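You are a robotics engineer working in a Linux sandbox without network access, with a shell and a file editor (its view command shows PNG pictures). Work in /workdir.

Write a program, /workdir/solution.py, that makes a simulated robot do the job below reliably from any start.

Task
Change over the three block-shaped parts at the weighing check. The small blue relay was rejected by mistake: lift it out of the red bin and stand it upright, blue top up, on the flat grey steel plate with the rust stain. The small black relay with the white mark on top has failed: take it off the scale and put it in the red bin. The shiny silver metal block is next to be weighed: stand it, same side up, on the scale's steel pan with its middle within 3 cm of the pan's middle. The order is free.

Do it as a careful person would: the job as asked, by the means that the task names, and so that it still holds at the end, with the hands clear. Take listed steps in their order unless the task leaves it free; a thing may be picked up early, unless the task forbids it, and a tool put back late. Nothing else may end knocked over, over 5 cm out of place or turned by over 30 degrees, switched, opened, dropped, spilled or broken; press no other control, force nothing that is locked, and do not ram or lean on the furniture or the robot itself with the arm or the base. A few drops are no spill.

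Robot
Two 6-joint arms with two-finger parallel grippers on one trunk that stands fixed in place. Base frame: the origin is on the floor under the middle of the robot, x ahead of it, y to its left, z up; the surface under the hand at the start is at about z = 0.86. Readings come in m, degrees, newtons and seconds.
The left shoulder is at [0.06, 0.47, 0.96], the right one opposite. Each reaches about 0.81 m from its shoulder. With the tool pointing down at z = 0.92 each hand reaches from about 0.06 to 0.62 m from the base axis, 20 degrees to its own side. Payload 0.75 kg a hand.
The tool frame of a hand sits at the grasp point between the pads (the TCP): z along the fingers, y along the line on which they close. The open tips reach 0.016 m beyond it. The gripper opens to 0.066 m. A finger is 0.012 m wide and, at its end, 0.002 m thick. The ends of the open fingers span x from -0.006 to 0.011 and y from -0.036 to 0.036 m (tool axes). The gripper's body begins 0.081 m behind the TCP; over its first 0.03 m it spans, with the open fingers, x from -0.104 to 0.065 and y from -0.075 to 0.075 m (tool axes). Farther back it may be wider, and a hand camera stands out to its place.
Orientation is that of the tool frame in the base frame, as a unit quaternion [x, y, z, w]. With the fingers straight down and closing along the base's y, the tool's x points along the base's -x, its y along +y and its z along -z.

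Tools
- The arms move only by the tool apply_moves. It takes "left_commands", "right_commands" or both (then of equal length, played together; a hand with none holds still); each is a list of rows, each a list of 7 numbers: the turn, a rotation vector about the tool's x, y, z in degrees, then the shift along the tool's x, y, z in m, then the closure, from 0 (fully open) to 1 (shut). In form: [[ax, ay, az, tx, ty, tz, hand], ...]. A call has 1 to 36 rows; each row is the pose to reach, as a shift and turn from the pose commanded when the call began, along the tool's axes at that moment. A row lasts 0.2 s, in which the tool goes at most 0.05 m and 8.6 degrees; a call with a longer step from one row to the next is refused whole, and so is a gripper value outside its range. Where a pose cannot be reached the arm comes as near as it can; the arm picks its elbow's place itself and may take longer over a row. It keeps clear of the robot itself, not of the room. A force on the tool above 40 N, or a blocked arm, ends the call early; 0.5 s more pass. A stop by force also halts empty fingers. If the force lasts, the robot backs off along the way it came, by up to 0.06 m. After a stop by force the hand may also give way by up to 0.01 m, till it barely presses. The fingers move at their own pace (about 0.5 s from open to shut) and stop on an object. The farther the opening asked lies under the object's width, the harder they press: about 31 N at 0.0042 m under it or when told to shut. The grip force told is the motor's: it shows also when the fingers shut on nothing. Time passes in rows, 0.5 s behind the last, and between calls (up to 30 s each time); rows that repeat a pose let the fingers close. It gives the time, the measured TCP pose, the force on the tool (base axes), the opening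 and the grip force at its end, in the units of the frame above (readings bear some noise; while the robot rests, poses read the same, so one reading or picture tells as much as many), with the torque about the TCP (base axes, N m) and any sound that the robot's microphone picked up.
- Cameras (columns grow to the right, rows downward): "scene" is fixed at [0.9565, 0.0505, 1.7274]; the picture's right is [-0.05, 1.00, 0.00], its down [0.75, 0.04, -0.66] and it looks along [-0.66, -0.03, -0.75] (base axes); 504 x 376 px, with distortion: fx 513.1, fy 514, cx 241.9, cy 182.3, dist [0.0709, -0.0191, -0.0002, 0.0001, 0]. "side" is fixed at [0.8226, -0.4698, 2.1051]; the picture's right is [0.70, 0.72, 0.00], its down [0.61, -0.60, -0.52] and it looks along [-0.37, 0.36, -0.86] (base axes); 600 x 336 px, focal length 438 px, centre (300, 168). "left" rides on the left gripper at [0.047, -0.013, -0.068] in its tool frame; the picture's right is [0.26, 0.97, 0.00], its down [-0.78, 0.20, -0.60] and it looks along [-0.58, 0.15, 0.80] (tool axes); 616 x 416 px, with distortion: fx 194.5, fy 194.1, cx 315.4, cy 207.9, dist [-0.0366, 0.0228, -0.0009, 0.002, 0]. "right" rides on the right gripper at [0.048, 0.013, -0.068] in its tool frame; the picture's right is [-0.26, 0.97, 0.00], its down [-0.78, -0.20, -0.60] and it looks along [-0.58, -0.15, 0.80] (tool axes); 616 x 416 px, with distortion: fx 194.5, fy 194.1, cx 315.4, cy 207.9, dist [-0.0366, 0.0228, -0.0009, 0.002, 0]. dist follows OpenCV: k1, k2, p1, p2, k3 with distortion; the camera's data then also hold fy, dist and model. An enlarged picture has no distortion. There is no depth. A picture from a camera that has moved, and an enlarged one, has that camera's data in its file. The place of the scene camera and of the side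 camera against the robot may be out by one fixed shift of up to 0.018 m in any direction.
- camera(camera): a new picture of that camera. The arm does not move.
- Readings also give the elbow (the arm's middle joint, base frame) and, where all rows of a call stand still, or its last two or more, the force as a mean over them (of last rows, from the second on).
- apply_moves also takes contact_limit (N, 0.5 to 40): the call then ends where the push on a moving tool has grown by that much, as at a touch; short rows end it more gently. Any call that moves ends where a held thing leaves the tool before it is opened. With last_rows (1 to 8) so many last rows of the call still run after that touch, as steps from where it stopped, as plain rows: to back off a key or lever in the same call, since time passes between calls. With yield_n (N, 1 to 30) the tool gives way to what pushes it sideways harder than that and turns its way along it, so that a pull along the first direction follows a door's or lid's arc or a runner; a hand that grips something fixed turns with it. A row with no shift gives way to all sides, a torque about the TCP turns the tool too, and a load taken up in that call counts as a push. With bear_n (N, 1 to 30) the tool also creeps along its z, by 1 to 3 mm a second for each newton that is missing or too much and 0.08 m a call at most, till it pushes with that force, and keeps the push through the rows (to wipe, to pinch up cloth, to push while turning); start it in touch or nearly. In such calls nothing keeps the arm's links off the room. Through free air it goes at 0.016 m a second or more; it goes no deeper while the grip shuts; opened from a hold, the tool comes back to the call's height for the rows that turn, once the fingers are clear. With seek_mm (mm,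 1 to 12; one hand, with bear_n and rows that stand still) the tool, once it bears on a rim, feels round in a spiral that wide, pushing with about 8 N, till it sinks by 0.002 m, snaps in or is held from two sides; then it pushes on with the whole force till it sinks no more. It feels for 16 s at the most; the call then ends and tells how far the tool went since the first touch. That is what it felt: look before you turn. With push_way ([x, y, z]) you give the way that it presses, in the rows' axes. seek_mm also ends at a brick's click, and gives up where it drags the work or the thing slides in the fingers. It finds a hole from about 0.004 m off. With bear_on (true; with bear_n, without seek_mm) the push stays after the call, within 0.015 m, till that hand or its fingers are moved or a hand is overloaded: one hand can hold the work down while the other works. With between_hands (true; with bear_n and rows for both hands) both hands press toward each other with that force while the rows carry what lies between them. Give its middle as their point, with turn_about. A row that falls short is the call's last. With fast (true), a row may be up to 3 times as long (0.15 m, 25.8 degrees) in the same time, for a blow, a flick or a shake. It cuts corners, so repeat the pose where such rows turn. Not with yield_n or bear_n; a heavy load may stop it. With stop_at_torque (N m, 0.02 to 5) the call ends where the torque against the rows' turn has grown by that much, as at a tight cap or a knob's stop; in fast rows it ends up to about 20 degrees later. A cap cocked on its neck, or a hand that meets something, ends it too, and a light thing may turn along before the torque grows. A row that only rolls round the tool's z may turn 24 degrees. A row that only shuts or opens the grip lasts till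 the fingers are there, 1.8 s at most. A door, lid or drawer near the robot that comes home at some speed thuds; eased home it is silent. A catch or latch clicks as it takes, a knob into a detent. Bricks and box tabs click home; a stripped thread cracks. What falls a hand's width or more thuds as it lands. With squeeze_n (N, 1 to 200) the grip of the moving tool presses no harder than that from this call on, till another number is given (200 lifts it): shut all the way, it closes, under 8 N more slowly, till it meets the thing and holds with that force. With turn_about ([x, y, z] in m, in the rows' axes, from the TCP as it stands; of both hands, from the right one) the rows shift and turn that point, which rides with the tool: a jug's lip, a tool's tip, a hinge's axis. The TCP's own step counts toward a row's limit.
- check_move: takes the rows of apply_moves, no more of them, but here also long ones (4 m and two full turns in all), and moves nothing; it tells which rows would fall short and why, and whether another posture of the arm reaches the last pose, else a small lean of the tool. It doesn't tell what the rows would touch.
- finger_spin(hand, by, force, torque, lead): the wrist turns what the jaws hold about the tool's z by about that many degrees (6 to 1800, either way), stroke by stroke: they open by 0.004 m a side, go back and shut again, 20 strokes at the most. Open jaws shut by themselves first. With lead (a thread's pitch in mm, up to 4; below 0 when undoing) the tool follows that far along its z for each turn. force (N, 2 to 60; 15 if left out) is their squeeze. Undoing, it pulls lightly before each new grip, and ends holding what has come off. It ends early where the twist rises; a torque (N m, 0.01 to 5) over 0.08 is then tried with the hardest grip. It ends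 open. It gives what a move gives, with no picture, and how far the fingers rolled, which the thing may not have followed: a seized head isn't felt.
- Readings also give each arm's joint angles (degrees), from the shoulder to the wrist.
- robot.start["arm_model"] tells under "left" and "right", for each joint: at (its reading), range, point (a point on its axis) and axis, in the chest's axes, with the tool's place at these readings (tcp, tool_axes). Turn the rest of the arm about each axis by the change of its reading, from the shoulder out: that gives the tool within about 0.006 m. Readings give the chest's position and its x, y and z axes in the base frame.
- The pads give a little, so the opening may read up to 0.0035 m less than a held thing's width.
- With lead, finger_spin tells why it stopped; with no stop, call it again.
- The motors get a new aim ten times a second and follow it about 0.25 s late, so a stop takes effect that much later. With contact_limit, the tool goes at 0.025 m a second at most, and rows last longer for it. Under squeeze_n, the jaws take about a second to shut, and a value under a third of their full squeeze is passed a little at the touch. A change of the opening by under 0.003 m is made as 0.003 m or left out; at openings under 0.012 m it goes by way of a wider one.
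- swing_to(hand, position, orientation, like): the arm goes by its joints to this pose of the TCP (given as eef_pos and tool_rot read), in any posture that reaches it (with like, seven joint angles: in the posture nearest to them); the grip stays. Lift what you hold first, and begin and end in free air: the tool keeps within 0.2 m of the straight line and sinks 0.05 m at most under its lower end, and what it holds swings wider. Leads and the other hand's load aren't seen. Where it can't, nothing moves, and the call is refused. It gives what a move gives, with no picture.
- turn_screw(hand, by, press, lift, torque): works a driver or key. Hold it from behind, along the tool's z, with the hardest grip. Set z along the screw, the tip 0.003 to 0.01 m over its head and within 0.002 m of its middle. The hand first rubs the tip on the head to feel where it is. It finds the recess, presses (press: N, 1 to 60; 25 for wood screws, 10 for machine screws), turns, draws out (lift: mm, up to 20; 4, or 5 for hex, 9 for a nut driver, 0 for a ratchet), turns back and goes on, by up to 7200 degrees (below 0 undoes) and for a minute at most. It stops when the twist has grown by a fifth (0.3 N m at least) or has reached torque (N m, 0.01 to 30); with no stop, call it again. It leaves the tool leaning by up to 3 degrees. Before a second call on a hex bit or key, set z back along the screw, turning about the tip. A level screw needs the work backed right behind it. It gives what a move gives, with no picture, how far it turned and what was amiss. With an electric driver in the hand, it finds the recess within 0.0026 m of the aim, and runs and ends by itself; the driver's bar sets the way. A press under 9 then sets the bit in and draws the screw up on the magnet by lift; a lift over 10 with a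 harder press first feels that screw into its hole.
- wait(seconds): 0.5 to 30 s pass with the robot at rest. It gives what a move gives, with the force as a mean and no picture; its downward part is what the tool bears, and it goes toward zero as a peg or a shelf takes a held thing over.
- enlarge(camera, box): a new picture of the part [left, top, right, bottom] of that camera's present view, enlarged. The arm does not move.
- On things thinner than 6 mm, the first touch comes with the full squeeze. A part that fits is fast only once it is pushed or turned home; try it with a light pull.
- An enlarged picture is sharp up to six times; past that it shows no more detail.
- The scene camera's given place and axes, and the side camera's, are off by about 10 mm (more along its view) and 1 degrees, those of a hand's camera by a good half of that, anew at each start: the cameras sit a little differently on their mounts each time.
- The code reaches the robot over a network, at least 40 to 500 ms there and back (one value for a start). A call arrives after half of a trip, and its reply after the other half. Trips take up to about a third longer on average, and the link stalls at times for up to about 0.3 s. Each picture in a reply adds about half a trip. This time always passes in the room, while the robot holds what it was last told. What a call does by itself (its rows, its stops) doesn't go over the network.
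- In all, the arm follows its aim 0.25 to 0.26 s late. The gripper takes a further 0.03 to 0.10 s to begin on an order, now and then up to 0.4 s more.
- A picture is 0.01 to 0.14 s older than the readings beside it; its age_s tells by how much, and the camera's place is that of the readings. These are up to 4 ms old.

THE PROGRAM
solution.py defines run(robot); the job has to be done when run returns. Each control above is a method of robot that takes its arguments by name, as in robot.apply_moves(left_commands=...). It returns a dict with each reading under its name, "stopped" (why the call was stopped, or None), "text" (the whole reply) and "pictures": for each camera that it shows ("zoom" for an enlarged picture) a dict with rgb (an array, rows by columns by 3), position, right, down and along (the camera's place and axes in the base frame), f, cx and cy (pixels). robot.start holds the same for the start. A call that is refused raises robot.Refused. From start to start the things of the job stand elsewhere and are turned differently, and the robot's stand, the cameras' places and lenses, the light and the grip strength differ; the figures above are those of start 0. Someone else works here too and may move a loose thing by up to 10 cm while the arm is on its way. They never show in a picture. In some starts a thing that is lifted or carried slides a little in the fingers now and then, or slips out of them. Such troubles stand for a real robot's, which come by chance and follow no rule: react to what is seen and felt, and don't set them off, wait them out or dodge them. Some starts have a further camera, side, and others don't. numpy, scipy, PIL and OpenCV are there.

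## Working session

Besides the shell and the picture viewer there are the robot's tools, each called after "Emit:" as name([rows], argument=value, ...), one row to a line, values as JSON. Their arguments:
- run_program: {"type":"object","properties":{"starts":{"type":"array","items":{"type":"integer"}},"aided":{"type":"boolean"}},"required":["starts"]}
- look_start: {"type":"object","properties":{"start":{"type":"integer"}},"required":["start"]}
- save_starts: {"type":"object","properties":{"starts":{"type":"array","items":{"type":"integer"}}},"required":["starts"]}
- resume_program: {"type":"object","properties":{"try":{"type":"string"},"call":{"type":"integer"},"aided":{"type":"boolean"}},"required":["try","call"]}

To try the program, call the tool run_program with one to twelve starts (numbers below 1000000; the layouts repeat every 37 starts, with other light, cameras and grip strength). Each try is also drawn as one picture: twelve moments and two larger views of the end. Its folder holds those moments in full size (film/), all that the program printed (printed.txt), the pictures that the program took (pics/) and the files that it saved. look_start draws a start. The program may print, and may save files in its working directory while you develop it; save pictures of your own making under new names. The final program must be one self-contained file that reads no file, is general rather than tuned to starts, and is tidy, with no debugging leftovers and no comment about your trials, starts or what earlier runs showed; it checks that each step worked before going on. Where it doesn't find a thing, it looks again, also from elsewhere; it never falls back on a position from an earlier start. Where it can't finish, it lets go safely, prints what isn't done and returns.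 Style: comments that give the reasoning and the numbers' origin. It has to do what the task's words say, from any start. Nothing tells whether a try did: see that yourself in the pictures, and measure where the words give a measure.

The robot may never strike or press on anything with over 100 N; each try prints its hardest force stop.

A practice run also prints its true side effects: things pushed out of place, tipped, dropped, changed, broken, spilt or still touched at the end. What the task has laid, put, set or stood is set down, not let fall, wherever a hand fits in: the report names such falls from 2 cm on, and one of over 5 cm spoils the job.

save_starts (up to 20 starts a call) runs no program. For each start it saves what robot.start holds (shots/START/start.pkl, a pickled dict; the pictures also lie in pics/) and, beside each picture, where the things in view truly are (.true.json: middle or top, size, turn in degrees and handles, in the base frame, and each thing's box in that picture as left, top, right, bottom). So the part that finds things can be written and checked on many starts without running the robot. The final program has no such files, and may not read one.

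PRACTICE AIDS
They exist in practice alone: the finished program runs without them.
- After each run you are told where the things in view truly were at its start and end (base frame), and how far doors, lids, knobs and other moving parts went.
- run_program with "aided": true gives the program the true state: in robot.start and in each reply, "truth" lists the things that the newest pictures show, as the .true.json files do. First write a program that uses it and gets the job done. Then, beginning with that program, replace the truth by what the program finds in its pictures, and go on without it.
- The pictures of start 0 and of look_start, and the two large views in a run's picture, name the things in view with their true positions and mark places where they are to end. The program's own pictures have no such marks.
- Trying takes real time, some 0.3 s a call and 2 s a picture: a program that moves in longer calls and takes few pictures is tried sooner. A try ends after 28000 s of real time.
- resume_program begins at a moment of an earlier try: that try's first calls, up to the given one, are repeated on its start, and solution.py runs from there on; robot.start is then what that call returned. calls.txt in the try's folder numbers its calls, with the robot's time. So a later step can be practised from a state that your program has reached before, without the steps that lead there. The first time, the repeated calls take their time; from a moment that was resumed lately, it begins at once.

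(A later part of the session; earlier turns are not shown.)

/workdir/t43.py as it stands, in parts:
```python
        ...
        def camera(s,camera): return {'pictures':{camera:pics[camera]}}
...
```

Emit:
run_program(starts=[925,926,928,929,930,932,933,934,936,937,940])

```text
start 925: the program ran to its end; ended at 251 s after 149 calls; force stops 0; side effects: none; picture: runs/052_start925/film.png
truly, at the start (base frame, m): skirted relay middle [0.45, 0.15, 0.887], turned -90.0 degrees; bare steel backing plate middle [0.262, 0.349, 0.865], turned -89.0 degrees; skirted relay middle [0.361, -0.171, 0.933], turned -13.0 degrees; red reject bin middle [0.49, 0.15, 0.922], turned -90.0 degrees; billet alloy block middle [0.293, 0.035, 0.883], turned -72.0 degrees; parts scale pan top [0.445, -0.16, 0.91], turned -180.0 degrees; scale tare key middle [0.265, -0.27, 0.894], slid to -0.0 (shut 0.0, open 0.002); scale power key middle [0.265, -0.22, 0.894], slid to -0.0 (shut 0.0, open 0.002); parts scale middle [0.41, -0.16, 0.885], turned -180.0 degrees
truly, at the end (base frame, m): skirted relay middle [0.264, 0.345, 0.893], turned -104.0 degrees; bare steel backing plate middle [0.262, 0.349, 0.865], turned -89.0 degrees; skirted relay middle [0.459, 0.14, 0.887], turned 0.0 degrees; red reject bin middle [0.49, 0.15, 0.922], turned -90.0 degrees; billet alloy block middle [0.447, -0.157, 0.933], turned -59.0 degrees; parts scale pan top [0.445, -0.16, 0.91], turned -180.0 degrees; scale power key middle [0.265, -0.22, 0.894], slid to -0.0 (shut 0.0, open 0.002); parts scale middle [0.41, -0.16, 0.885], turned -180.0 degrees; scale tare key middle [0.265, -0.27, 0.894], slid to -0.0 (shut 0.0, open 0.002)
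truly, parts that move: scale tare key slides from 0 (shut) to 2 (open) mm: -0 at the start, -0 to -0 on the way, -0 at the end; scale power key slides from 0 (shut) to 2 (open) mm: -0 at the start, -0 to -0 on the way, -0 at the end; degreaser spray bottle trigger turns from 0 (shut) to 20 (open) degrees: -0 at the start, -0 to -0 on the way, -0 at the end

start 926: the program ran to its end; ended at 554 s after 378 calls; force stops 0; side effects: billet block tipped; picture: runs/052_start926/film.png
truly, at the start (base frame, m): skirted relay middle [0.45, 0.1, 0.887], turned -90.0 degrees; bare steel backing plate middle [0.352, 0.286, 0.865], turned -110.0 degrees; skirted relay middle [0.406, -0.226, 0.933], turned 2.0 degrees; red reject bin middle [0.49, 0.1, 0.922], turned -90.0 degrees; billet alloy block middle [0.288, 0.059, 0.883], turned -53.0 degrees; parts scale pan top [0.445, -0.21, 0.91], turned 180.0 degrees; scale power key middle [0.265, -0.27, 0.894], slid to -0.0 (shut 0.0, open 0.002); parts scale middle [0.41, -0.21, 0.885], turned 180.0 degrees; scale tare key middle [0.265, -0.32, 0.894], slid to -0.0 (shut 0.0, open 0.002)
truly, at the end (base frame, m): skirted relay middle [0.354, 0.282, 0.893], turned -106.0 degrees; bare steel backing plate middle [0.352, 0.286, 0.865], turned -110.0 degrees; skirted relay middle [0.46, 0.085, 0.878], turned -91.0 degrees; red reject bin middle [0.49, 0.1, 0.922], turned -90.0 degrees; billet alloy block middle [0.447, -0.206, 0.933], turned 0.0 degrees; parts scale pan top [0.445, -0.21, 0.91], turned 180.0 degrees; scale power key middle [0.265, -0.27, 0.894], slid to -0.0 (shut 0.0, open 0.002); parts scale middle [0.41, -0.21, 0.885], turned 180.0 degrees; scale tare key middle [0.265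, -0.32, 0.894], slid to -0.0 (shut 0.0, open 0.002); wire brush middle [0.3, 0.6, 0.88], turned -90.0 degrees
truly, parts that move: scale power key slides from 0 (shut) to 2 (open) mm: -0 at the start, -0 to -0 on the way, -0 at the end; scale tare key slides from 0 (shut) to 2 (open) mm: -0 at the start, -0 to -0 on the way, -0 at the end; degreaser spray bottle trigger turns from 0 (shut) to 20 (open) degrees: -0 at the start, -0 to -0 on the way, -0 at the end
Planning anew: the black relay has slipped out.
Planning anew: the silver block has slipped out.
The silver block has fallen. Its top and underside look alike, so which is which is judged by how far it rolled, and may be wrong.
Planning anew: the silver block has slipped out.
The silver block has fallen. Its top and underside look alike, so which is which is judged by how far it rolled, and may be wrong.
Planning anew: the silver block has slipped out.
The silver block has fallen. Its top and underside look alike, so which is which is judged by how far it rolled, and may be wrong.

start 928: the program ran to its end; ended at 254 s after 163 calls; force stops 0; side effects: none; picture: runs/052_start928/film.png
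truly, at the start (base frame, m): skirted relay middle [0.45, 0.05, 0.887], turned -90.0 degrees; bare steel backing plate middle [0.302, 0.173, 0.865], turned 86.0 degrees; skirted relay middle [0.373, -0.246, 0.933], turned -49.0 degrees; red reject bin middle [0.49, 0.05, 0.922], turned -90.0 degrees; billet alloy block middle [0.33, -0.029, 0.883], turned -164.0 degrees; parts scale pan top [0.445, -0.26, 0.91], turned -180.0 degrees; scale power key middle [0.265, -0.32, 0.894], slid to -0.0 (shut 0.0, open 0.002); parts scale middle [0.41, -0.26, 0.885], turned -180.0 degrees; scale tare key middle [0.265, -0.37, 0.894], slid to -0.0 (shut 0.0, open 0.002)
truly, at the end (base frame, m): skirted relay middle [0.303, 0.172, 0.893], turned 180.0 degrees; bare steel backing plate middle [0.302, 0.173, 0.865], turned 86.0 degrees; skirted relay middle [0.459, 0.039, 0.887], turned -90.0 degrees; red reject bin middle [0.49, 0.05, 0.922], turned -90.0 degrees; billet alloy block middle [0.447, -0.258, 0.933], turned 167.0 degrees; parts scale pan top [0.445, -0.26, 0.91], turned -180.0 degrees; parts scale middle [0.41, -0.26, 0.885], turned -180.0 degrees; scale power key middle [0.265, -0.32, 0.894], slid to -0.0 (shut 0.0, open 0.002); scale tare key middle [0.265, -0.37, 0.894], slid to -0.0 (shut 0.0, open 0.002); wire brush middle [0.3, 0.55, 0.88], turned -90.0 degrees; sponge middle [0.535, 0.46, 0.876]
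truly, parts that move: scale power key slides from 0 (shut) to 2 (open) mm: -0 at the start, -0 to -0 on the way, -0 at the end; scale tare key slides from 0 (shut) to 2 (open) mm: -0 at the start, -0 to -0 on the way, -0 at the end; degreaser spray bottle trigger turns from 0 (shut) to 20 (open) degrees: -0 at the start, -0 to -0 on the way, -0 at the end

start 929: the program ran to its end; ended at 212 s after 148 calls; force stops 0; side effects: none; picture: runs/052_start929/film.png
truly, at the start (base frame, m): skirted relay middle [0.45, 0.2, 0.887], turned -90.0 degrees; bare steel backing plate middle [0.295, 0.352, 0.865], turned 89.0 degrees; skirted relay middle [0.387, -0.067, 0.933], turned -105.0 degrees; red reject bin middle [0.49, 0.2, 0.922], turned -90.0 degrees; billet alloy block middle [0.239, 0.18, 0.883], turned 167.0 degrees; parts scale pan top [0.445, -0.11, 0.91], turned -180.0 degrees; scale tare key middle [0.265, -0.22, 0.894], slid to -0.0 (shut 0.0, open 0.002); scale power key middle [0.265, -0.17, 0.894], slid to -0.0 (shut 0.0, open 0.002)
truly, at the end (base frame, m): skirted relay middle [0.294, 0.352, 0.893], turned -105.0 degrees; bare steel backing plate middle [0.295, 0.352, 0.865], turned 89.0 degrees; skirted relay middle [0.462, 0.178, 0.887], turned -90.0 degrees; red reject bin middle [0.49, 0.2, 0.922], turned -90.0 degrees; billet alloy block middle [0.445, -0.109, 0.933], turned 136.0 degrees; parts scale pan top [0.445, -0.11, 0.91], turned 180.0 degrees; scale power key middle [0.265, -0.17, 0.894], slid to -0.0 (shut 0.0, open 0.002); scale tare key middle [0.265, -0.22, 0.894], slid to -0.0 (shut 0.0, open 0.002); parts scale middle [0.41, -0.11, 0.885], turned 180.0 degrees; intake tube middle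 [0.716, -0.231, 0.911], turned -90.0 degrees
truly, parts that move: scale tare key slides from 0 (shut) to 2 (open) mm: -0 at the start, -0 to -0 on the way, -0 at the end; scale power key slides from 0 (shut) to 2 (open) mm: -0 at the start, -0 to -0 on the way, -0 at the end

start 930: the program ran to its end; ended at 295 s after 169 calls; force stops 0; side effects: none; picture: runs/052_start930/film.png
truly, at the start (base frame, m): skirted relay middle [0.45, 0.2, 0.887], turned -90.0 degrees; bare steel backing plate middle [0.286, 0.332, 0.865], turned 79.0 degrees; skirted relay middle [0.349, -0.219, 0.933], turned 136.0 degrees; red reject bin middle [0.49, 0.2, 0.922], turned -90.0 degrees; billet alloy block middle [0.286, 0.152, 0.883], turned -118.0 degrees; parts scale pan top [0.445, -0.11, 0.91], turned -180.0 degrees; scale tare key middle [0.265, -0.22, 0.894], slid to -0.0 (shut 0.0, open 0.002); scale power key middle [0.265, -0.17, 0.894], slid to -0.0 (shut 0.0, open 0.002); parts scale middle [0.41, -0.11, 0.885], turned -180.0 degrees
truly, at the end (base frame, m): skirted relay middle [0.285, 0.332, 0.893], turned -91.0 degrees; bare steel backing plate middle [0.286, 0.332, 0.865], turned 79.0 degrees; skirted relay middle [0.463, 0.181, 0.887], turned 90.0 degrees; red reject bin middle [0.49, 0.2, 0.922], turned -90.0 degrees; billet alloy block middle [0.448, -0.111, 0.933], turned -163.0 degrees; parts scale pan top [0.445, -0.11, 0.91], turned 180.0 degrees; scale power key middle [0.265, -0.17, 0.894], slid to -0.0 (shut 0.0, open 0.002); scale tare key middle [0.265, -0.22, 0.894], slid to -0.0 (shut 0.0, open 0.002); parts scale middle [0.41, -0.11, 0.885], turned 180.0 degrees; intake tube middle [0.716, -0.231,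 0.911], turned -90.0 degrees
truly, parts that move: scale tare key slides from 0 (shut) to 2 (open) mm: -0 at the start, -0 to -0 on the way, -0 at the end; scale power key slides from 0 (shut) to 2 (open) mm: -0 at the start, -0 to -0 on the way, -0 at the end

start 932: the program ran to its end; ended at 213 s after 152 calls; force stops 0; side effects: none; picture: runs/052_start932/film.png
truly, at the start (base frame, m): skirted relay middle [0.45, 0.15, 0.887], turned -90.0 degrees; bare steel backing plate middle [0.284, 0.314, 0.865], turned 6.0 degrees; skirted relay middle [0.326, -0.169, 0.933], turned -133.0 degrees; red reject bin middle [0.49, 0.15, 0.922], turned -90.0 degrees; billet alloy block middle [0.31, 0.112, 0.883], turned -18.0 degrees; parts scale pan top [0.445, -0.16, 0.91], turned -180.0 degrees; scale tare key middle [0.265, -0.27, 0.894], slid to -0.0 (shut 0.0, open 0.002); scale power key middle [0.265, -0.22, 0.894], slid to -0.0 (shut 0.0, open 0.002); parts scale middle [0.41, -0.16, 0.885], turned -180.0 degrees
truly, at the end (base frame, m): skirted relay middle [0.287, 0.318, 0.893], turned -91.0 degrees; bare steel backing plate middle [0.284, 0.314, 0.865], turned 6.0 degrees; skirted relay middle [0.463, 0.138, 0.887], turned -91.0 degrees; red reject bin middle [0.49, 0.15, 0.922], turned -90.0 degrees; billet alloy block middle [0.447, -0.16, 0.933], turned -43.0 degrees; parts scale pan top [0.445, -0.16, 0.91], turned 180.0 degrees; scale power key middle [0.265, -0.22, 0.894], slid to -0.0 (shut 0.0, open 0.002); parts scale middle [0.41, -0.16, 0.885], turned 180.0 degrees; scale tare key middle [0.265, -0.27, 0.894], slid to -0.0 (shut 0.0, open 0.002)
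truly, parts that move: scale tare key slides from 0 (shut) to 2 (open) mm: -0 at the start, -0 to -0 on the way, -0 at the end; scale power key slides from 0 (shut) to 2 (open) mm: -0 at the start, -0 to -0 on the way, -0 at the end
Planning anew: the blue relay has slid down by 10 mm.

start 933: the program ran to its end; ended at 290 s after 156 calls; force stops 0; side effects: none; picture: runs/052_start933/film.png
truly, at the start (base frame, m): skirted relay middle [0.45, 0.15, 0.887], turned -90.0 degrees; bare steel backing plate middle [0.327, 0.303, 0.865], turned 15.0 degrees; skirted relay middle [0.38, -0.22, 0.933], turned -49.0 degrees; red reject bin middle [0.49, 0.15, 0.922], turned -90.0 degrees; billet alloy block middle [0.246, 0.103, 0.883], turned 45.0 degrees; parts scale pan top [0.445, -0.16, 0.91], turned -180.0 degrees; scale tare key middle [0.265, -0.27, 0.894], slid to -0.0 (shut 0.0, open 0.002); scale power key middle [0.265, -0.22, 0.894], slid to -0.0 (shut 0.0, open 0.002); parts scale middle [0.41, -0.16, 0.885], turned -180.0 degrees
truly, at the end (base frame, m): skirted relay middle [0.326, 0.302, 0.893], turned -90.0 degrees; bare steel backing plate middle [0.327, 0.303, 0.865], turned 15.0 degrees; skirted relay middle [0.46, 0.15, 0.887], turned 1.0 degrees; red reject bin middle [0.49, 0.15, 0.922], turned -90.0 degrees; billet alloy block middle [0.452, -0.158, 0.933], turned 0.0 degrees; parts scale pan top [0.445, -0.16, 0.91], turned -180.0 degrees; scale power key middle [0.265, -0.22, 0.894], slid to -0.0 (shut 0.0, open 0.002); parts scale middle [0.41, -0.16, 0.885], turned -180.0 degrees; scale tare key middle [0.265, -0.27, 0.894], slid to -0.0 (shut 0.0, open 0.002); intake tube middle [0.716, -0.281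, 0.911], turned -90.0 degrees
truly, parts that move: scale tare key slides from 0 (shut) to 2 (open) mm: -0 at the start, -0 to -0 on the way, -0 at the end; scale power key slides from 0 (shut) to 2 (open) mm: -0 at the start, -0 to -0 on the way, -0 at the end; degreaser spray bottle trigger turns from 0 (shut) to 20 (open) degrees: -0 at the start, -0 to -0 on the way, -0 at the end
Planning anew: the black relay is not as planned for.

start 934: the program ran to its end; ended at 256 s after 174 calls; force stops 0; side effects: none; picture: runs/052_start934/film.png
truly, at the start (base frame, m): skirted relay middle [0.45, 0.15, 0.887], turned -90.0 degrees; bare steel backing plate middle [0.299, 0.314, 0.865], turned 5.0 degrees; skirted relay middle [0.402, -0.069, 0.933], turned -73.0 degrees; red reject bin middle [0.49, 0.15, 0.922], turned -90.0 degrees; billet alloy block middle [0.32, 0.124, 0.883], turned -169.0 degrees; parts scale pan top [0.445, -0.16, 0.91], turned -180.0 degrees; scale tare key middle [0.265, -0.27, 0.894], slid to -0.0 (shut 0.0, open 0.002); scale power key middle [0.265, -0.22, 0.894], slid to -0.0 (shut 0.0, open 0.002); parts scale middle [0.41, -0.16, 0.885], turned -180.0 degrees
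truly, at the end (base frame, m): skirted relay middle [0.298, 0.312, 0.893], turned -105.0 degrees; bare steel backing plate middle [0.299, 0.314, 0.865], turned 5.0 degrees; skirted relay middle [0.46, 0.137, 0.887], turned 0.0 degrees; red reject bin middle [0.49, 0.15, 0.922], turned -90.0 degrees; billet alloy block middle [0.447, -0.16, 0.933], turned 122.0 degrees; parts scale pan top [0.445, -0.16, 0.91], turned -180.0 degrees; scale power key middle [0.265, -0.22, 0.894], slid to -0.0 (shut 0.0, open 0.002); parts scale middle [0.41, -0.16, 0.885], turned -180.0 degrees; scale tare key middle [0.265, -0.27, 0.894], slid to -0.0 (shut 0.0, open 0.002)
truly, parts that move: scale tare key slides from 0 (shut) to 2 (open) mm: -0 at the start, -0 to -0 on the way, -0 at the end; scale power key slides from 0 (shut) to 2 (open) mm: -0 at the start, -0 to -0 on the way, -0 at the end; degreaser spray bottle trigger turns from 0 (shut) to 20 (open) degrees: -0 at the start, -0 to -0 on the way, -0 at the end

start 936: the program ran to its end; ended at 314 s after 178 calls; force stops 0; side effects: none; picture: runs/052_start936/film.png
truly, at the start (base frame, m): skirted relay middle [0.45, 0.15, 0.887], turned -90.0 degrees; bare steel backing plate middle [0.334, 0.344, 0.865], turned 137.0 degrees; skirted relay middle [0.376, -0.222, 0.933], turned -129.0 degrees; red reject bin middle [0.49, 0.15, 0.922], turned -90.0 degrees; billet alloy block middle [0.322, 0.162, 0.883], turned -136.0 degrees; parts scale pan top [0.445, -0.16, 0.91], turned -180.0 degrees; scale tare key middle [0.265, -0.27, 0.894], slid to -0.0 (shut 0.0, open 0.002); scale power key middle [0.265, -0.22, 0.894], slid to -0.0 (shut 0.0, open 0.002); parts scale middle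 [0.41, -0.16, 0.885], turned -180.0 degrees
truly, at the end (base frame, m): skirted relay middle [0.337, 0.35, 0.893], turned -105.0 degrees; bare steel backing plate middle [0.334, 0.344, 0.865], turned 137.0 degrees; skirted relay middle [0.464, 0.151, 0.887], turned -90.0 degrees; red reject bin middle [0.49, 0.15, 0.922], turned -90.0 degrees; billet alloy block middle [0.448, -0.159, 0.933], turned -162.0 degrees; parts scale pan top [0.445, -0.16, 0.91], turned 180.0 degrees; scale power key middle [0.265, -0.22, 0.894], slid to -0.0 (shut 0.0, open 0.002); scale tare key middle [0.265, -0.27, 0.894], slid to -0.0 (shut 0.0, open 0.002); parts scale middle [0.41, -0.16, 0.885], turned 180.0 degrees
truly, parts that move: scale tare key slides from 0 (shut) to 2 (open) mm: -0 at the start, -0 to -0 on the way, -0 at the end; scale power key slides from 0 (shut) to 2 (open) mm: -0 at the start, -0 to -0 on the way, -0 at the end; degreaser spray bottle trigger turns from 0 (shut) to 20 (open) degrees: -0 at the start, -0 to -0 on the way, -0 at the end

start 937: the program ran to its end; ended at 236 s after 169 calls; force stops 0; side effects: none; picture: runs/052_start937/film.png
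truly, at the start (base frame, m): skirted relay middle [0.5, 0.2, 0.887], turned -90.0 degrees; bare steel backing plate middle [0.343, 0.414, 0.865], turned -24.0 degrees; skirted relay middle [0.368, -0.035, 0.933], turned -81.0 degrees; red reject bin middle [0.54, 0.2, 0.922], turned -90.0 degrees; billet alloy block middle [0.377, 0.274, 0.883], turned 164.0 degrees; parts scale pan top [0.495, -0.11, 0.91], turned -180.0 degrees; scale tare key middle [0.315, -0.22, 0.894], slid to -0.0 (shut 0.0, open 0.002); scale power key middle [0.315, -0.17, 0.894], slid to -0.0 (shut 0.0, open 0.002)
truly, at the end (base frame, m): skirted relay middle [0.343, 0.418, 0.893], turned -75.0 degrees; bare steel backing plate middle [0.343, 0.414, 0.865], turned -24.0 degrees; skirted relay middle [0.515, 0.209, 0.887], turned 0.0 degrees; red reject bin middle [0.54, 0.2, 0.922], turned -90.0 degrees; billet alloy block middle [0.495, -0.109, 0.933], turned 137.0 degrees; parts scale pan top [0.495, -0.11, 0.91], turned 180.0 degrees; scale power key middle [0.315, -0.17, 0.894], slid to -0.0 (shut 0.0, open 0.002); scale tare key middle [0.315, -0.22, 0.894], slid to -0.0 (shut 0.0, open 0.002); parts scale middle [0.46, -0.11, 0.885], turned 180.0 degrees
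truly, parts that move: scale tare key slides from 0 (shut) to 2 (open) mm: -0 at the start, -0 to -0 on the way, -0 at the end; scale power key slides from 0 (shut) to 2 (open) mm: -0 at the start, -0 to -0 on the way, -0 at the end
Planning anew: the black relay has slid down by 15 mm.

start 940: the program ran to its end; ended at 254 s after 142 calls; force stops 0; side effects: none; picture: runs/052_start940/film.png
truly, at the start (base frame, m): skirted relay middle [0.5, 0.2, 0.887], turned -90.0 degrees; bare steel backing plate middle [0.323, 0.308, 0.865], turned 82.0 degrees; skirted relay middle [0.42, -0.214, 0.933], turned 129.0 degrees; red reject bin middle [0.54, 0.2, 0.922], turned -90.0 degrees; billet alloy block middle [0.3, 0.12, 0.883], turned -94.0 degrees; parts scale pan top [0.495, -0.11, 0.91], turned -180.0 degrees; scale tare key middle [0.315, -0.22, 0.894], slid to -0.0 (shut 0.0, open 0.002); scale power key middle [0.315, -0.17, 0.894], slid to -0.0 (shut 0.0, open 0.002)
truly, at the end (base frame, m): skirted relay middle [0.322, 0.31, 0.893], turned -105.0 degrees; bare steel backing plate middle [0.323, 0.308, 0.865], turned 82.0 degrees; skirted relay middle [0.512, 0.18, 0.887], turned 90.0 degrees; red reject bin middle [0.54, 0.2, 0.922], turned -90.0 degrees; billet alloy block middle [0.495, -0.112, 0.933], turned -120.0 degrees; parts scale pan top [0.495, -0.11, 0.91], turned 180.0 degrees; scale power key middle [0.315, -0.17, 0.894], slid to -0.0 (shut 0.0, open 0.002); scale tare key middle [0.315, -0.22, 0.894], slid to -0.0 (shut 0.0, open 0.002); parts scale middle [0.46, -0.11, 0.885], turned 180.0 degrees
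truly, parts that move: scale tare key slides from 0 (shut) to 2 (open) mm: -0 at the start, -0 to -0 on the way, -0 at the end; scale power key slides from 0 (shut) to 2 (open) mm: -0 at the start, -0 to -0 on the way, -0 at the end
```

View /workdir/runs/052_start926/film.png

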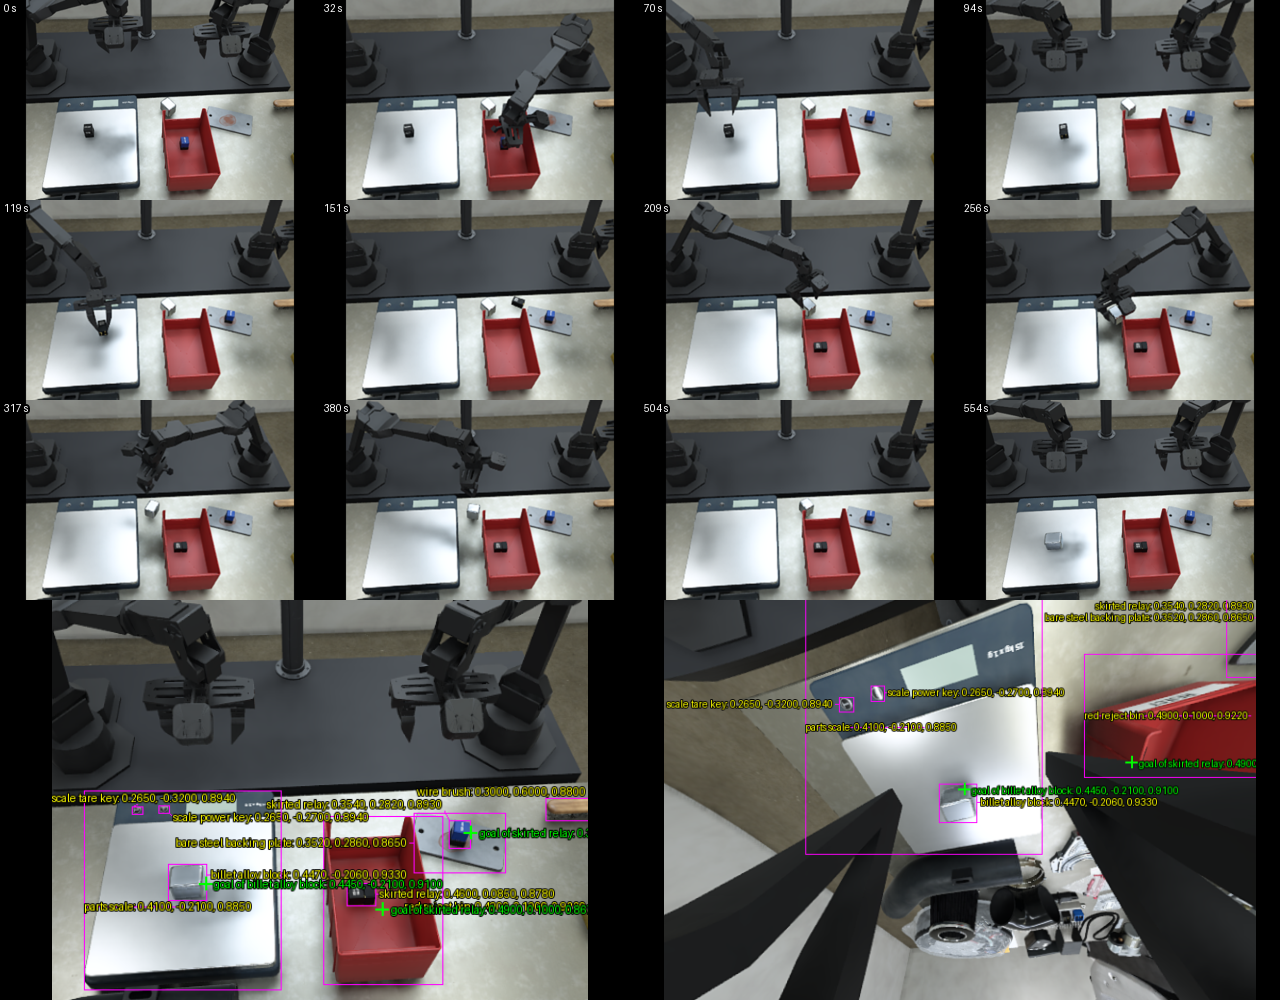

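```bash
cd /workdir; cat runs/052_start926/printed.txt; sed -n '1,3p;100,400p' runs/052_start926/calls.txt | cut -c1-110 | awk 'NR<=3 || /stop|left the/'
```

```text
Planning anew: the black relay has slipped out.
Planning anew: the silver block has slipped out.
The silver block has fallen. Its top and underside look alike, so which is which is judged by how far it rolled, and may be wrong.
Planning anew: the silver block has slipped out.
The silver block has fallen. Its top and underside look alike, so which is which is judged by how far it rolled, and may be wrong.
Planning anew: the silver block has slipped out.
The silver block has fallen. Its top and underside look alike, so which is which is judged by how far it rolled, and may be wrong.
1 1.3 s apply_moves
2 2.3 s apply_moves
3 2.4 s camera
```

```bash
cd /workdir; sed -n '118,378p' runs/052_start926/calls.txt | awk '{printf "%s@%s:%s ", $1, int($2), substr($4,1,1)} END{print ""}' | fold -w 220; ls runs/052_start926/pics | grep png | tr '\n' ' ' | fold -w 220; cat mont.py | head -30; cat hooks.py
```

```text
118@174:a 119@176:a 120@177:a 121@177:c 122@179:a 123@182:a 124@186:a 125@187:a 126@188:a 127@189:a 128@189:c 129@191:a 130@192:a 131@193:a 132@196:a 133@197:a 134@200:a 135@202:a 136@204:a 137@205:a 138@206:a 139@207:a 
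140@207:c 141@209:a 142@210:a 143@211:a 144@211:c 145@212:a 146@214:a 147@215:a 148@215:c 149@218:a 150@219:a 151@220:a 152@223:a 153@223:a 154@225:a 155@227:a 156@227:c 157@227:c 158@228:c 159@228:c 160@242:a 161@244:a 
162@246:a 163@247:a 164@248:a 165@249:a 166@249:c 167@251:a 168@252:a 169@253:a 170@254:a 171@255:a 172@255:c 173@258:a 174@259:a 175@260:a 176@260:c 177@263:a 178@264:a 179@265:a 180@265:c 181@266:a 182@270:a 183@273:a 
184@275:a 185@276:a 186@277:a 187@277:c 188@280:a 189@281:a 190@284:a 191@286:a 192@287:a 193@288:a 194@289:a 195@290:a 196@290:c 197@292:a 198@293:a 199@294:a 200@294:c 201@296:a 202@298:a 203@298:a 204@299:c 205@300:a 
206@301:a 207@302:a 208@302:c 209@303:a 210@307:a 211@310:a 212@311:a 213@313:a 214@314:a 215@314:c 216@316:a 217@317:a 218@318:a 219@321:a 220@323:a 221@324:a 222@327:a 223@329:a 224@331:a 225@332:a 226@333:a 227@334:a 
228@336:a 229@336:c 230@337:a 231@338:a 232@339:a 233@340:a 234@340:c 235@341:a 236@343:a 237@344:a 238@346:a 239@347:a 240@348:a 241@350:a 242@351:a 243@354:a 244@356:a 245@358:a 246@360:a 247@360:c 248@360:c 249@361:c 
250@361:c 251@375:a 252@378:a 253@379:a 254@380:a 255@381:a 256@382:a 257@383:a 258@384:c 259@385:a 260@386:a 261@388:a 262@388:a 263@388:c 264@390:a 265@391:a 266@393:a 267@395:a 268@397:a 269@398:a 270@399:a 271@401:a 
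272@402:a 273@404:a 274@406:a 275@408:a 276@408:c 277@408:c 278@408:c 279@408:c 280@423:a 281@425:a 282@426:a 283@427:a 284@429:a 285@430:a 286@430:c 287@432:a 288@433:a 289@434:a 290@435:a 291@435:c 292@437:a 293@439:a 
294@439:a 295@439:c 296@442:a 297@442:a 298@442:c 299@444:a 300@447:a 301@451:a 302@452:a 303@453:a 304@454:a 305@454:c 306@457:a 307@458:a 308@461:a 309@463:a 310@464:a 311@465:a 312@466:a 313@467:a 314@467:c 315@469:a 
316@470:a 317@471:a 318@471:c 319@473:a 320@475:a 321@476:a 322@476:c 323@478:a 324@481:a 325@483:a 326@484:a 327@485:a 328@485:c 329@486:a 330@487:a 331@490:a 332@494:a 333@495:a 334@496:a 335@497:a 336@497:c 337@499:a 
338@500:a 339@503:a 340@504:a 341@506:a 342@508:a 343@509:a 344@510:a 345@511:a 346@513:a 347@513:c 348@514:a 349@515:a 350@516:a 351@516:c 352@518:a 353@518:a 354@520:a 355@521:a 356@522:a 357@522:c 358@525:a 359@527:a 
360@530:a 361@531:a 362@531:c 363@532:a 364@536:a 365@539:a 366@541:a 367@542:a 368@543:a 369@543:c 370@545:a 371@546:a 372@549:a 373@551:a 374@553:a 375@553:c 376@553:c 377@553:c 378@554:c 
000_left.png 000_right.png 000_scene.png 000_side.png 003_scene.png 004_side.png 005_zoom.png 006_left.png 007_zoom.png 008_right.png 018_left.png 023_left.png 031_left.png 037_left.png 046_left.png 057_zoom.png 058_righ
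t.png 063_zoom.png 064_right.png 069_right.png 079_scene.png 080_side.png 081_left.png 082_right.png 089_right.png 094_right.png 098_right.png 106_right.png 115_right.png 129_left.png 133_left.png 138_left.png 143_left.p
ng 152_left.png 165_right.png 170_right.png 174_right.png 183_scene.png 184_side.png 185_left.png 186_right.png 194_left.png 201_left.png 205_left.png 209_left.png 217_left.png 227_left.png 231_left.png 235_left.png 240_
left.png 247_left.png 263_right.png 268_right.png 282_scene.png 283_side.png 284_left.png 285_right.png 294_right.png 299_right.png 313_scene.png 314_side.png 315_left.png 316_right.png 324_left.png 329_left.png 333_left
.png 336_left.png 344_left.png 353_left.png 357_left.png 361_left.png 368_left.png 376_left.png 388_right.png 392_right.png 398_right.png 404_right.png 411_right.png 417_scene.png 418_side.png 419_left.png 420_right.png import pickle,sys,cv2,numpy as np,json
def mont(ids,cam,out,cols=4,s=1):
    ims=[]
    for i in ids:
        d=pickle.load(open(f'shots/{i}/start.pkl','rb'))
        if cam not in d['pictures']: continue
        im=d['pictures'][cam]['rgb'][:,:,::-1].copy()
        im=cv2.resize(im,None,fx=s,fy=s,interpolation=cv2.INTER_CUBIC)
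        cv2.putText(im,str(i),(5,20),0,0.7,(0,255,255),2)
        ims.append(im)
    H=max(i.shape[0] for i in ims);W=max(i.shape[1] for i in ims)
    ims=[cv2.copyMakeBorder(i,0,H-i.shape[0],0,W-i.shape[1],0) for i in ims]
    while len(ims)%cols: ims.append(ims[0]*0)
    cv2.imwrite(out,np.vstack([np.hstack(ims[k:k+cols]) for k in range(0,len(ims),cols)]))
if __name__=='__main__':
    mont(range(0,12),'scene','v/a.png',4)
    mont(range(12,20),'scene','v/b.png',4)


# ---- dev hooks (not part of the final program)
import pickle, time
np.set_printoptions(precision=1,suppress=True,linewidth=200)
LOG=[];OUT=open('trace.txt','w');CALL=[0];TRUTH={}
def tr(*a): print('%3d'%CALL[0],*a,file=OUT,flush=True)
class Spy:
    def __init__(s,r): s.r=r;s.start=r.start;s.t=0;s.Refused=r.Refused
    def __getattr__(s,n):
        f=getattr(s.r,n)
        def g(**k):
            r=f(**k);CALL[0]+=1;s.last=r
            if r.get('stopped'): tr('STOPPED',r['stopped'],'|',r['text'][:300].replace('\n',' '))
            if 'sound' in r['text'].lower() or 'heard' in r['text'].lower(): tr('SOUND',[l for l in r['text'].split('\n') if 'sound' in l.lower() or 'heard' in l.lower()])
            LOG.append((CALL[0],n,k,{a:b for a,b in r.items() if a!='pictures'},{a:{c:(cv2.imencode('.png',d)[1] if c=='rgb' else d) for c,d in b.items()} for a,b in (r.get('pictures') or {}).items()}))
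            return r
        return g
def hook(cls,name,after=None,before=None):
    f=getattr(cls,name)
    def g(s,*a,**k):
        if before: before(s,*a,**k)
        r=f(s,*a,**k)
        if after: after(s,r,*a,**k)
        return r
    setattr(cls,name,g)
def pl(W,th): p=W.place(th);return '(%.0f,%.0f,%.0f) z%.0f%s'%(p[0]*1000,p[1]*1000,wrap(p[2])/DEG,th.base*1000,('' if th.shape.upright else ' LYING%s'%getattr(th.shape,'tips',''))+(' %s?%d'%(th.shape.size*1000,len(th.maybe)) if th.maybe else ''))
OVER=[]
def draw(view,shape,pose,col):
    if not hasattr(view,'im'): view.im=(view.rgb*255).astype('uint8');view.call=CALL[0];OVER.append([CALL[0],view.im])
    try:
        for u in Outline(view,shape,pose,[]).pixels: cv2.circle(view.im,tuple(np.round(u*16).astype(int)),11,col,-1,cv2.LINE_AA,4)
    except Exception: pass
hook(World,'accept',lambda W,r,th,s,afresh:(draw(s.view,s.shape,s.fit.pose,(0,255,0)),afresh and tr('  afresh',th.name,s.view.camera,'%.2f'%s.score,pl(W,th))))
LAST={}
hook(World,'check',lambda W,s,v,th:(LAST.__setitem__(th,s),s.good or draw(v,s.shape,s.fit.pose,(255,0,255))))
def _rf(W,r,th,v,**k):
    s=LAST[th];r=r.good
    if th in W.parts or (not r and s.weight>0.8): tr('  refresh',th.name,v.camera,r,'m%.2f c%.2f s%.2f'%(s.fit.match,s.colour,s.fit.share),pl(W,th))
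hook(World,'refresh',_rf)
hook(World,'locate',lambda W,r,th,*a,**k:tr(' locate',th.name,r,pl(W,th),[(float(e),tuple((p*100).astype(int).tolist())) for e,p in sorted(W.dbg,key=lambda a:-a[0])]))
hook(World,'find_mount',lambda W,r,side,*a:tr(' mount',side,r,W.state[W.slots[side]][:3]*1000))
hook(Job,'gauge',lambda J,r,p,g,o:p is J.world.block and tr('  GAUGE',r,o,p.shape.size*1000,len(p.maybe),p.shape.heads))
hook(Job,'take',None,lambda J,p,side,g,ap:tr('TAKE',p.name,side,pl(J.world,p),'w%.0f tilt%.0f h%.0f yaw%.0f cost%s'%(grip_width(p.shape,g)*1000,np.arcsin(g[2,0])/DEG,g[2,3]*1000,attitude(J.world.links[side],J.world.pose(p)@g)[5]/DEG,J.dbg),*([offset(g,ap)[3:]/DEG] if np.abs(g-ap).max()>1e-6 else [])))
hook(Planner,'release',lambda P,d,side,p,g,t:tr('DELIVER',p.name,side,d and ((d.stand[:3,3]*1000).round(),round(attitude(P.world.links[side],d.pose@g)[5]/DEG),round(d.rest,1))))
hook(Job,'find',None,lambda J,w:tr('FIND',[t.name for t in w]))
hook(Job,'confirm',lambda J,r:tr('CONFIRM',r,getattr(J,'dbg',None)))
def _st(A,r,tool,tol):
    e=offset(A.tool,within_reach(A.link,tool));n=CALL[0]-A.c0
    if n>3 or (tol<0.0045 and np.linalg.norm(e[:3])>0.0045): tr('   settle n%d'%n,A.tool[:3,:3]@e[:3]*1000,e[3:]/DEG,'lag',(A.command-A.reading)[:3,3]*1000)
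hook(Arm,'settle',_st,lambda A,*a:setattr(A,'c0',CALL[0]))
hook(Arm,'set_fingers',lambda A,r,o:o==0 and tr('  fingers %.0f -> %.1f'%(o*1000,A.opening*1000),A.robot.last.get(A.side+'_grasp_force')))
hook(Arm,'touch_down',lambda A,r,t:tr('  touch',[round(float(b)*1000,1) for a,b in A.dbg],'dz %.1f'%((A.tool[2,3]-t[2,3])*1000),'Fz',[l[3].get(A.side+'_wrist_force',[0]*3)[2] for l in LOG[-len(A.dbg)-1:]]))
_init=Mishap.__init__
Mishap.__init__=lambda s,m:(tr('MISHAP',m),_init(s,m))[1]
def run(robot):
    t0=time.process_time();J=Job(Spy(robot))
    try: J.work()
    finally:
        W=J.world;tr('END cpu %.0f'%(time.process_time()-t0),'sim',[l[3]['time_s'] for l in LOG if 'time_s' in l[3]][-1],*[t.name[:5]+pl(W,t) for t in W.things])
        tr('offsets',*[W.state[W.slots[s,'joints']]/DEG for s in SIDES])
        pickle.dump((robot.start,LOG,[(c,cv2.imencode('.jpg',i,[1,92])[1]) for c,i in OVER]),open('log.pkl','wb'))
hook(World,'reconsider',lambda W,r,th,vs:tr(' RECONSIDER',th.name,[round(float(W.check(v,th).evidence),2) for v in vs],pl(W,th)))
```

```bash
cd /workdir; python3 - <<'EOF'
import cv2,numpy as np
d='/workdir/runs/052_start926/pics/'
names='165_right 170_right 174_right 186_right 263_right 268_right 285_right 294_right 299_right 316_right 324_left 329_left'.split()
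ims=[]
for n in names:
    im=cv2.imread(d+n+'.png'); im=im[40:360,110:530]; cv2.putText(im,n,(5,20),0,0.6,(0,255,255),2); ims.append(im)
cv2.imwrite('/workdir/v/a.png',np.vstack([np.hstack(ims[i:i+4]) for i in (0,4,8)]))
EOF
cat > /tmp/probe.py <<'EOF'
def run(robot):
    r=robot.start
    print({k:v for k,v in r.items() if 'width' in k or 'grasp' in k or k in('time_s','stopped')})
    for c in ('scene','side'):
        t=robot.camera(camera=c)['truth']
        t=t['things'] if isinstance(t,dict) else t
        for x in t:
            if 'block' in x['name']: print({k:v for k,v in x.items() if k in('centre','yaw','tilt','foot_top_z')}); return
EOF
```

```text
(no output)
```

View /workdir/v/a.png

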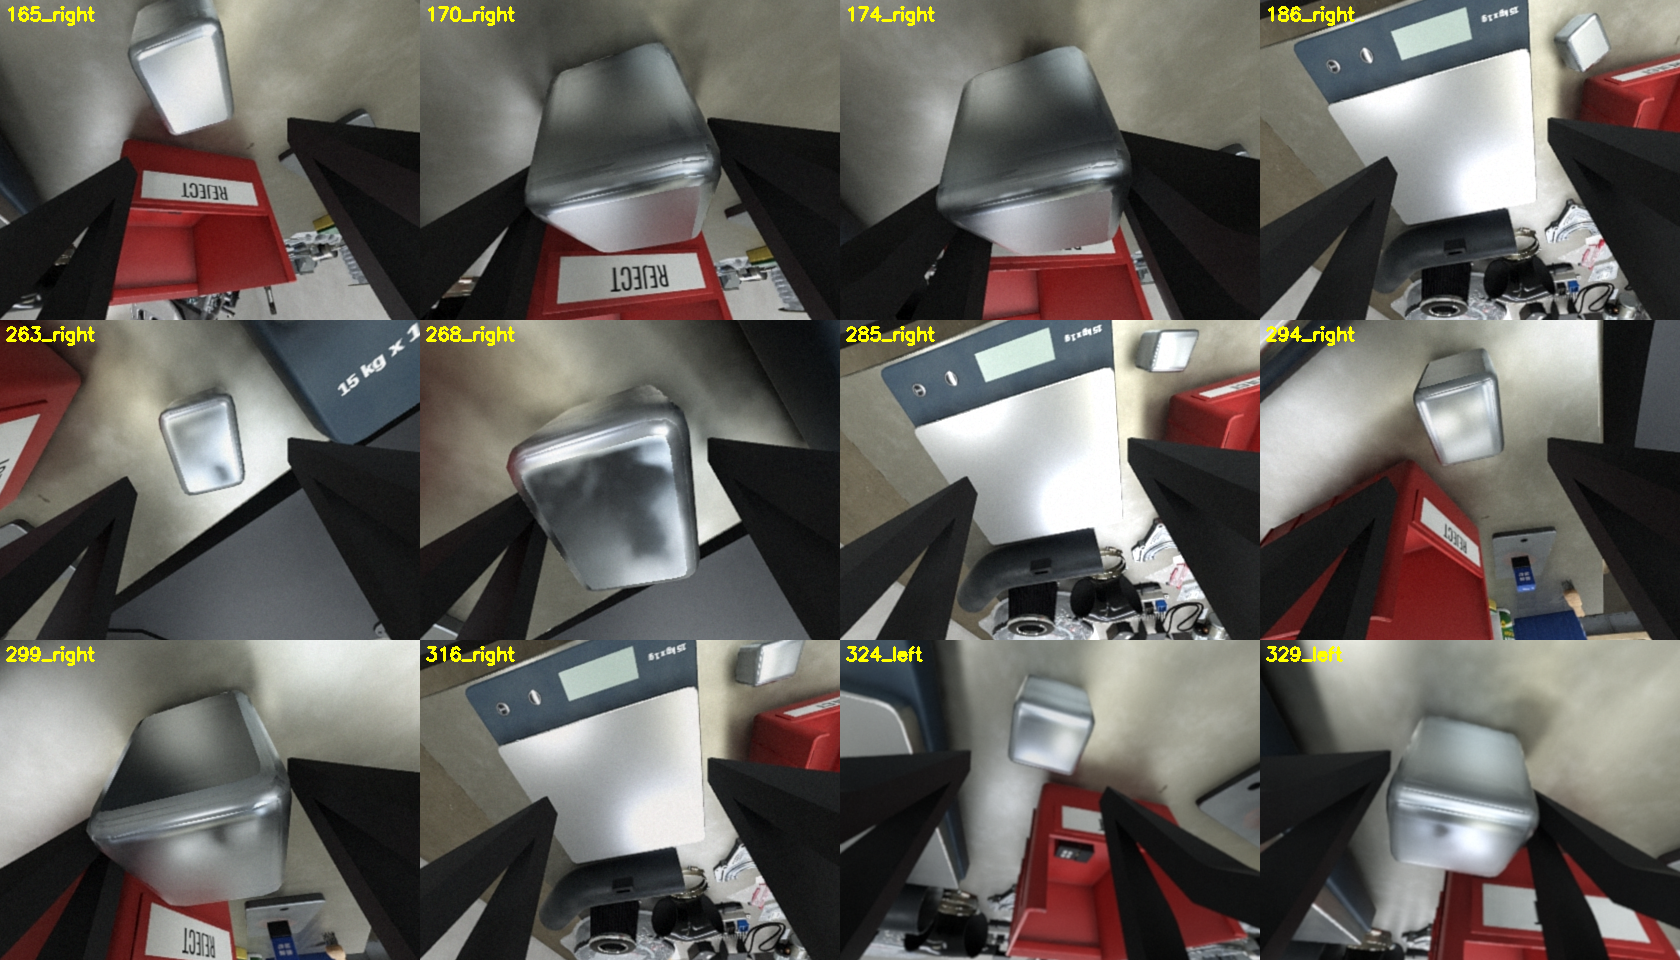

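```bash
cd /workdir; cp /tmp/probe.py solution.py
```

```text
(no output)
```

Emit:
resume_program(try="runs/052_start926", call=148, aided=true)

```text
start 926: the program ran to its end; ended at 216 s after 1 calls; force stops 0; side effects: billet block is still touched; picture: runs/053_start926/film.png
truly, at the start (base frame, m): skirted relay middle [0.45, 0.1, 0.887], turned -90.0 degrees; bare steel backing plate middle [0.352, 0.286, 0.865], turned -110.0 degrees; skirted relay middle [0.406, -0.226, 0.933], turned 2.0 degrees; red reject bin middle [0.49, 0.1, 0.922], turned -90.0 degrees; billet alloy block middle [0.288, 0.059, 0.883], turned -53.0 degrees; parts scale pan top [0.445, -0.21, 0.91], turned 180.0 degrees; scale power key middle [0.265, -0.27, 0.894], slid to -0.0 (shut 0.0, open 0.002); parts scale middle [0.41, -0.21, 0.885], turned 180.0 degrees; scale tare key middle [0.265, -0.32, 0.894], slid to -0.0 (shut 0.0, open 0.002)
truly, at the end (base frame, m): skirted relay middle [0.354, 0.282, 0.893], turned -106.0 degrees; bare steel backing plate middle [0.352, 0.286, 0.865], turned -110.0 degrees; skirted relay middle [0.46, 0.085, 0.878], turned -91.0 degrees; red reject bin middle [0.49, 0.1, 0.922], turned -90.0 degrees; billet alloy block middle [0.288, 0.057, 0.908], turned -53.0 degrees; parts scale pan top [0.445, -0.21, 0.91], turned 180.0 degrees; parts scale middle [0.41, -0.21, 0.885], turned 180.0 degrees; wire brush middle [0.3, 0.6, 0.88], turned -90.0 degrees; scale power key middle [0.265, -0.27, 0.894], slid to -0.0 (shut 0.0, open 0.002); sponge middle [0.535, 0.51, 0.876]; scale tare key middle [0.265, -0.32, 0.894], slid to -0.0 (shut 0.0, open 0.002); degreaser spray bottle middle [0.535, 0.67,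 0.995], turned -90.0 degrees
truly, parts that move: scale power key slides from 0 (shut) to 2 (open) mm: -0 at the start, -0 to -0 on the way, -0 at the end; scale tare key slides from 0 (shut) to 2 (open) mm: -0 at the start, -0 to -0 on the way, -0 at the end
{'stopped': None, 'time_s': 215.4, 'left_width': 0.055, 'left_grasp_force': 0.0, 'right_width': 0.0409, 'right_grasp_force': 31.2}
{'centre': [0.288, 0.057, 0.908], 'yaw': -53.0, 'tilt': 0, 'foot_top_z': [0.885, 0.931]}
```

Emit:
resume_program(try="runs/052_start926", call=155, aided=true)

```text
start 926: the program ran to its end; ended at 228 s after 1 calls; force stops 0; side effects: none; picture: runs/054_start926/film.png
truly, at the start (base frame, m): skirted relay middle [0.45, 0.1, 0.887], turned -90.0 degrees; bare steel backing plate middle [0.352, 0.286, 0.865], turned -110.0 degrees; skirted relay middle [0.406, -0.226, 0.933], turned 2.0 degrees; red reject bin middle [0.49, 0.1, 0.922], turned -90.0 degrees; billet alloy block middle [0.288, 0.059, 0.883], turned -53.0 degrees; parts scale pan top [0.445, -0.21, 0.91], turned 180.0 degrees; scale power key middle [0.265, -0.27, 0.894], slid to -0.0 (shut 0.0, open 0.002); parts scale middle [0.41, -0.21, 0.885], turned 180.0 degrees; scale tare key middle [0.265, -0.32, 0.894], slid to -0.0 (shut 0.0, open 0.002)
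truly, at the end (base frame, m): skirted relay middle [0.354, 0.282, 0.893], turned -106.0 degrees; bare steel backing plate middle [0.352, 0.286, 0.865], turned -110.0 degrees; skirted relay middle [0.46, 0.085, 0.878], turned -91.0 degrees; red reject bin middle [0.49, 0.1, 0.922], turned -90.0 degrees; billet alloy block middle [0.323, 0.008, 0.883], turned -59.0 degrees; parts scale pan top [0.445, -0.21, 0.91], turned 180.0 degrees; scale power key middle [0.265, -0.27, 0.894], slid to -0.0 (shut 0.0, open 0.002); parts scale middle [0.41, -0.21, 0.885], turned 180.0 degrees; scale tare key middle [0.265, -0.32, 0.894], slid to -0.0 (shut 0.0, open 0.002); wire brush middle [0.3, 0.6, 0.88], turned -90.0 degrees
truly, parts that move: scale power key slides from 0 (shut) to 2 (open) mm: -0 at the start, -0 to -0 on the way, -0 at the end; scale tare key slides from 0 (shut) to 2 (open) mm: -0 at the start, -0 to -0 on the way, -0 at the end; degreaser spray bottle trigger turns from 0 (shut) to 20 (open) degrees: -0 at the start, -0 to -0 on the way, -0 at the end
{'stopped': None, 'time_s': 227.6, 'left_width': 0.055, 'left_grasp_force': 0.0, 'right_width': 0.066, 'right_grasp_force': 0.0}
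{'centre': [0.323, 0.008, 0.883], 'yaw': -59.0, 'tilt': 0, 'foot_top_z': [0.86, 0.906]}
```

Emit:
resume_program(try="runs/052_start926", call=236, aided=true)

```text
start 926: the program ran to its end; ended at 344 s after 1 calls; force stops 0; side effects: billet block is still touched; picture: runs/055_start926/film.png
truly, at the start (base frame, m): skirted relay middle [0.45, 0.1, 0.887], turned -90.0 degrees; bare steel backing plate middle [0.352, 0.286, 0.865], turned -110.0 degrees; skirted relay middle [0.406, -0.226, 0.933], turned 2.0 degrees; red reject bin middle [0.49, 0.1, 0.922], turned -90.0 degrees; billet alloy block middle [0.288, 0.059, 0.883], turned -53.0 degrees; parts scale pan top [0.445, -0.21, 0.91], turned 180.0 degrees; scale power key middle [0.265, -0.27, 0.894], slid to -0.0 (shut 0.0, open 0.002); parts scale middle [0.41, -0.21, 0.885], turned 180.0 degrees; scale tare key middle [0.265, -0.32, 0.894], slid to -0.0 (shut 0.0, open 0.002)
truly, at the end (base frame, m): skirted relay middle [0.354, 0.282, 0.893], turned -106.0 degrees; bare steel backing plate middle [0.352, 0.286, 0.865], turned -110.0 degrees; skirted relay middle [0.46, 0.085, 0.878], turned -91.0 degrees; red reject bin middle [0.49, 0.1, 0.922], turned -90.0 degrees; billet alloy block middle [0.294, -0.005, 0.902], turned -119.0 degrees; parts scale pan top [0.445, -0.21, 0.91], turned 180.0 degrees; parts scale middle [0.41, -0.21, 0.885], turned 180.0 degrees; scale power key middle [0.265, -0.27, 0.894], slid to -0.0 (shut 0.0, open 0.002); wire brush middle [0.3, 0.6, 0.88], turned -90.0 degrees; scale tare key middle [0.265, -0.32, 0.894], slid to -0.0 (shut 0.0, open 0.002); sponge middle [0.535, 0.51, 0.876]; degreaser spray bottle trigger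 middle [0.535, 0.707, 1.085], turned to -0.0 degrees (shut 0.0, open 20.0); degreaser spray bottle middle [0.535, 0.67, 0.995], turned -90.0 degrees
truly, parts that move: scale power key slides from 0 (shut) to 2 (open) mm: -0 at the start, -0 to -0 on the way, -0 at the end; scale tare key slides from 0 (shut) to 2 (open) mm: -0 at the start, -0 to -0 on the way, -0 at the end; degreaser spray bottle trigger turns from 0 (shut) to 20 (open) degrees: -0 at the start, -0 to -0 on the way, -0 at the end
{'stopped': None, 'time_s': 343.5, 'left_width': 0.066, 'left_grasp_force': 0.0, 'right_width': 0.0409, 'right_grasp_force': 30.9}
{'centre': [0.294, -0.005, 0.902], 'yaw': -119.0, 'tilt': 1, 'foot_top_z': [0.878, 0.925]}
```

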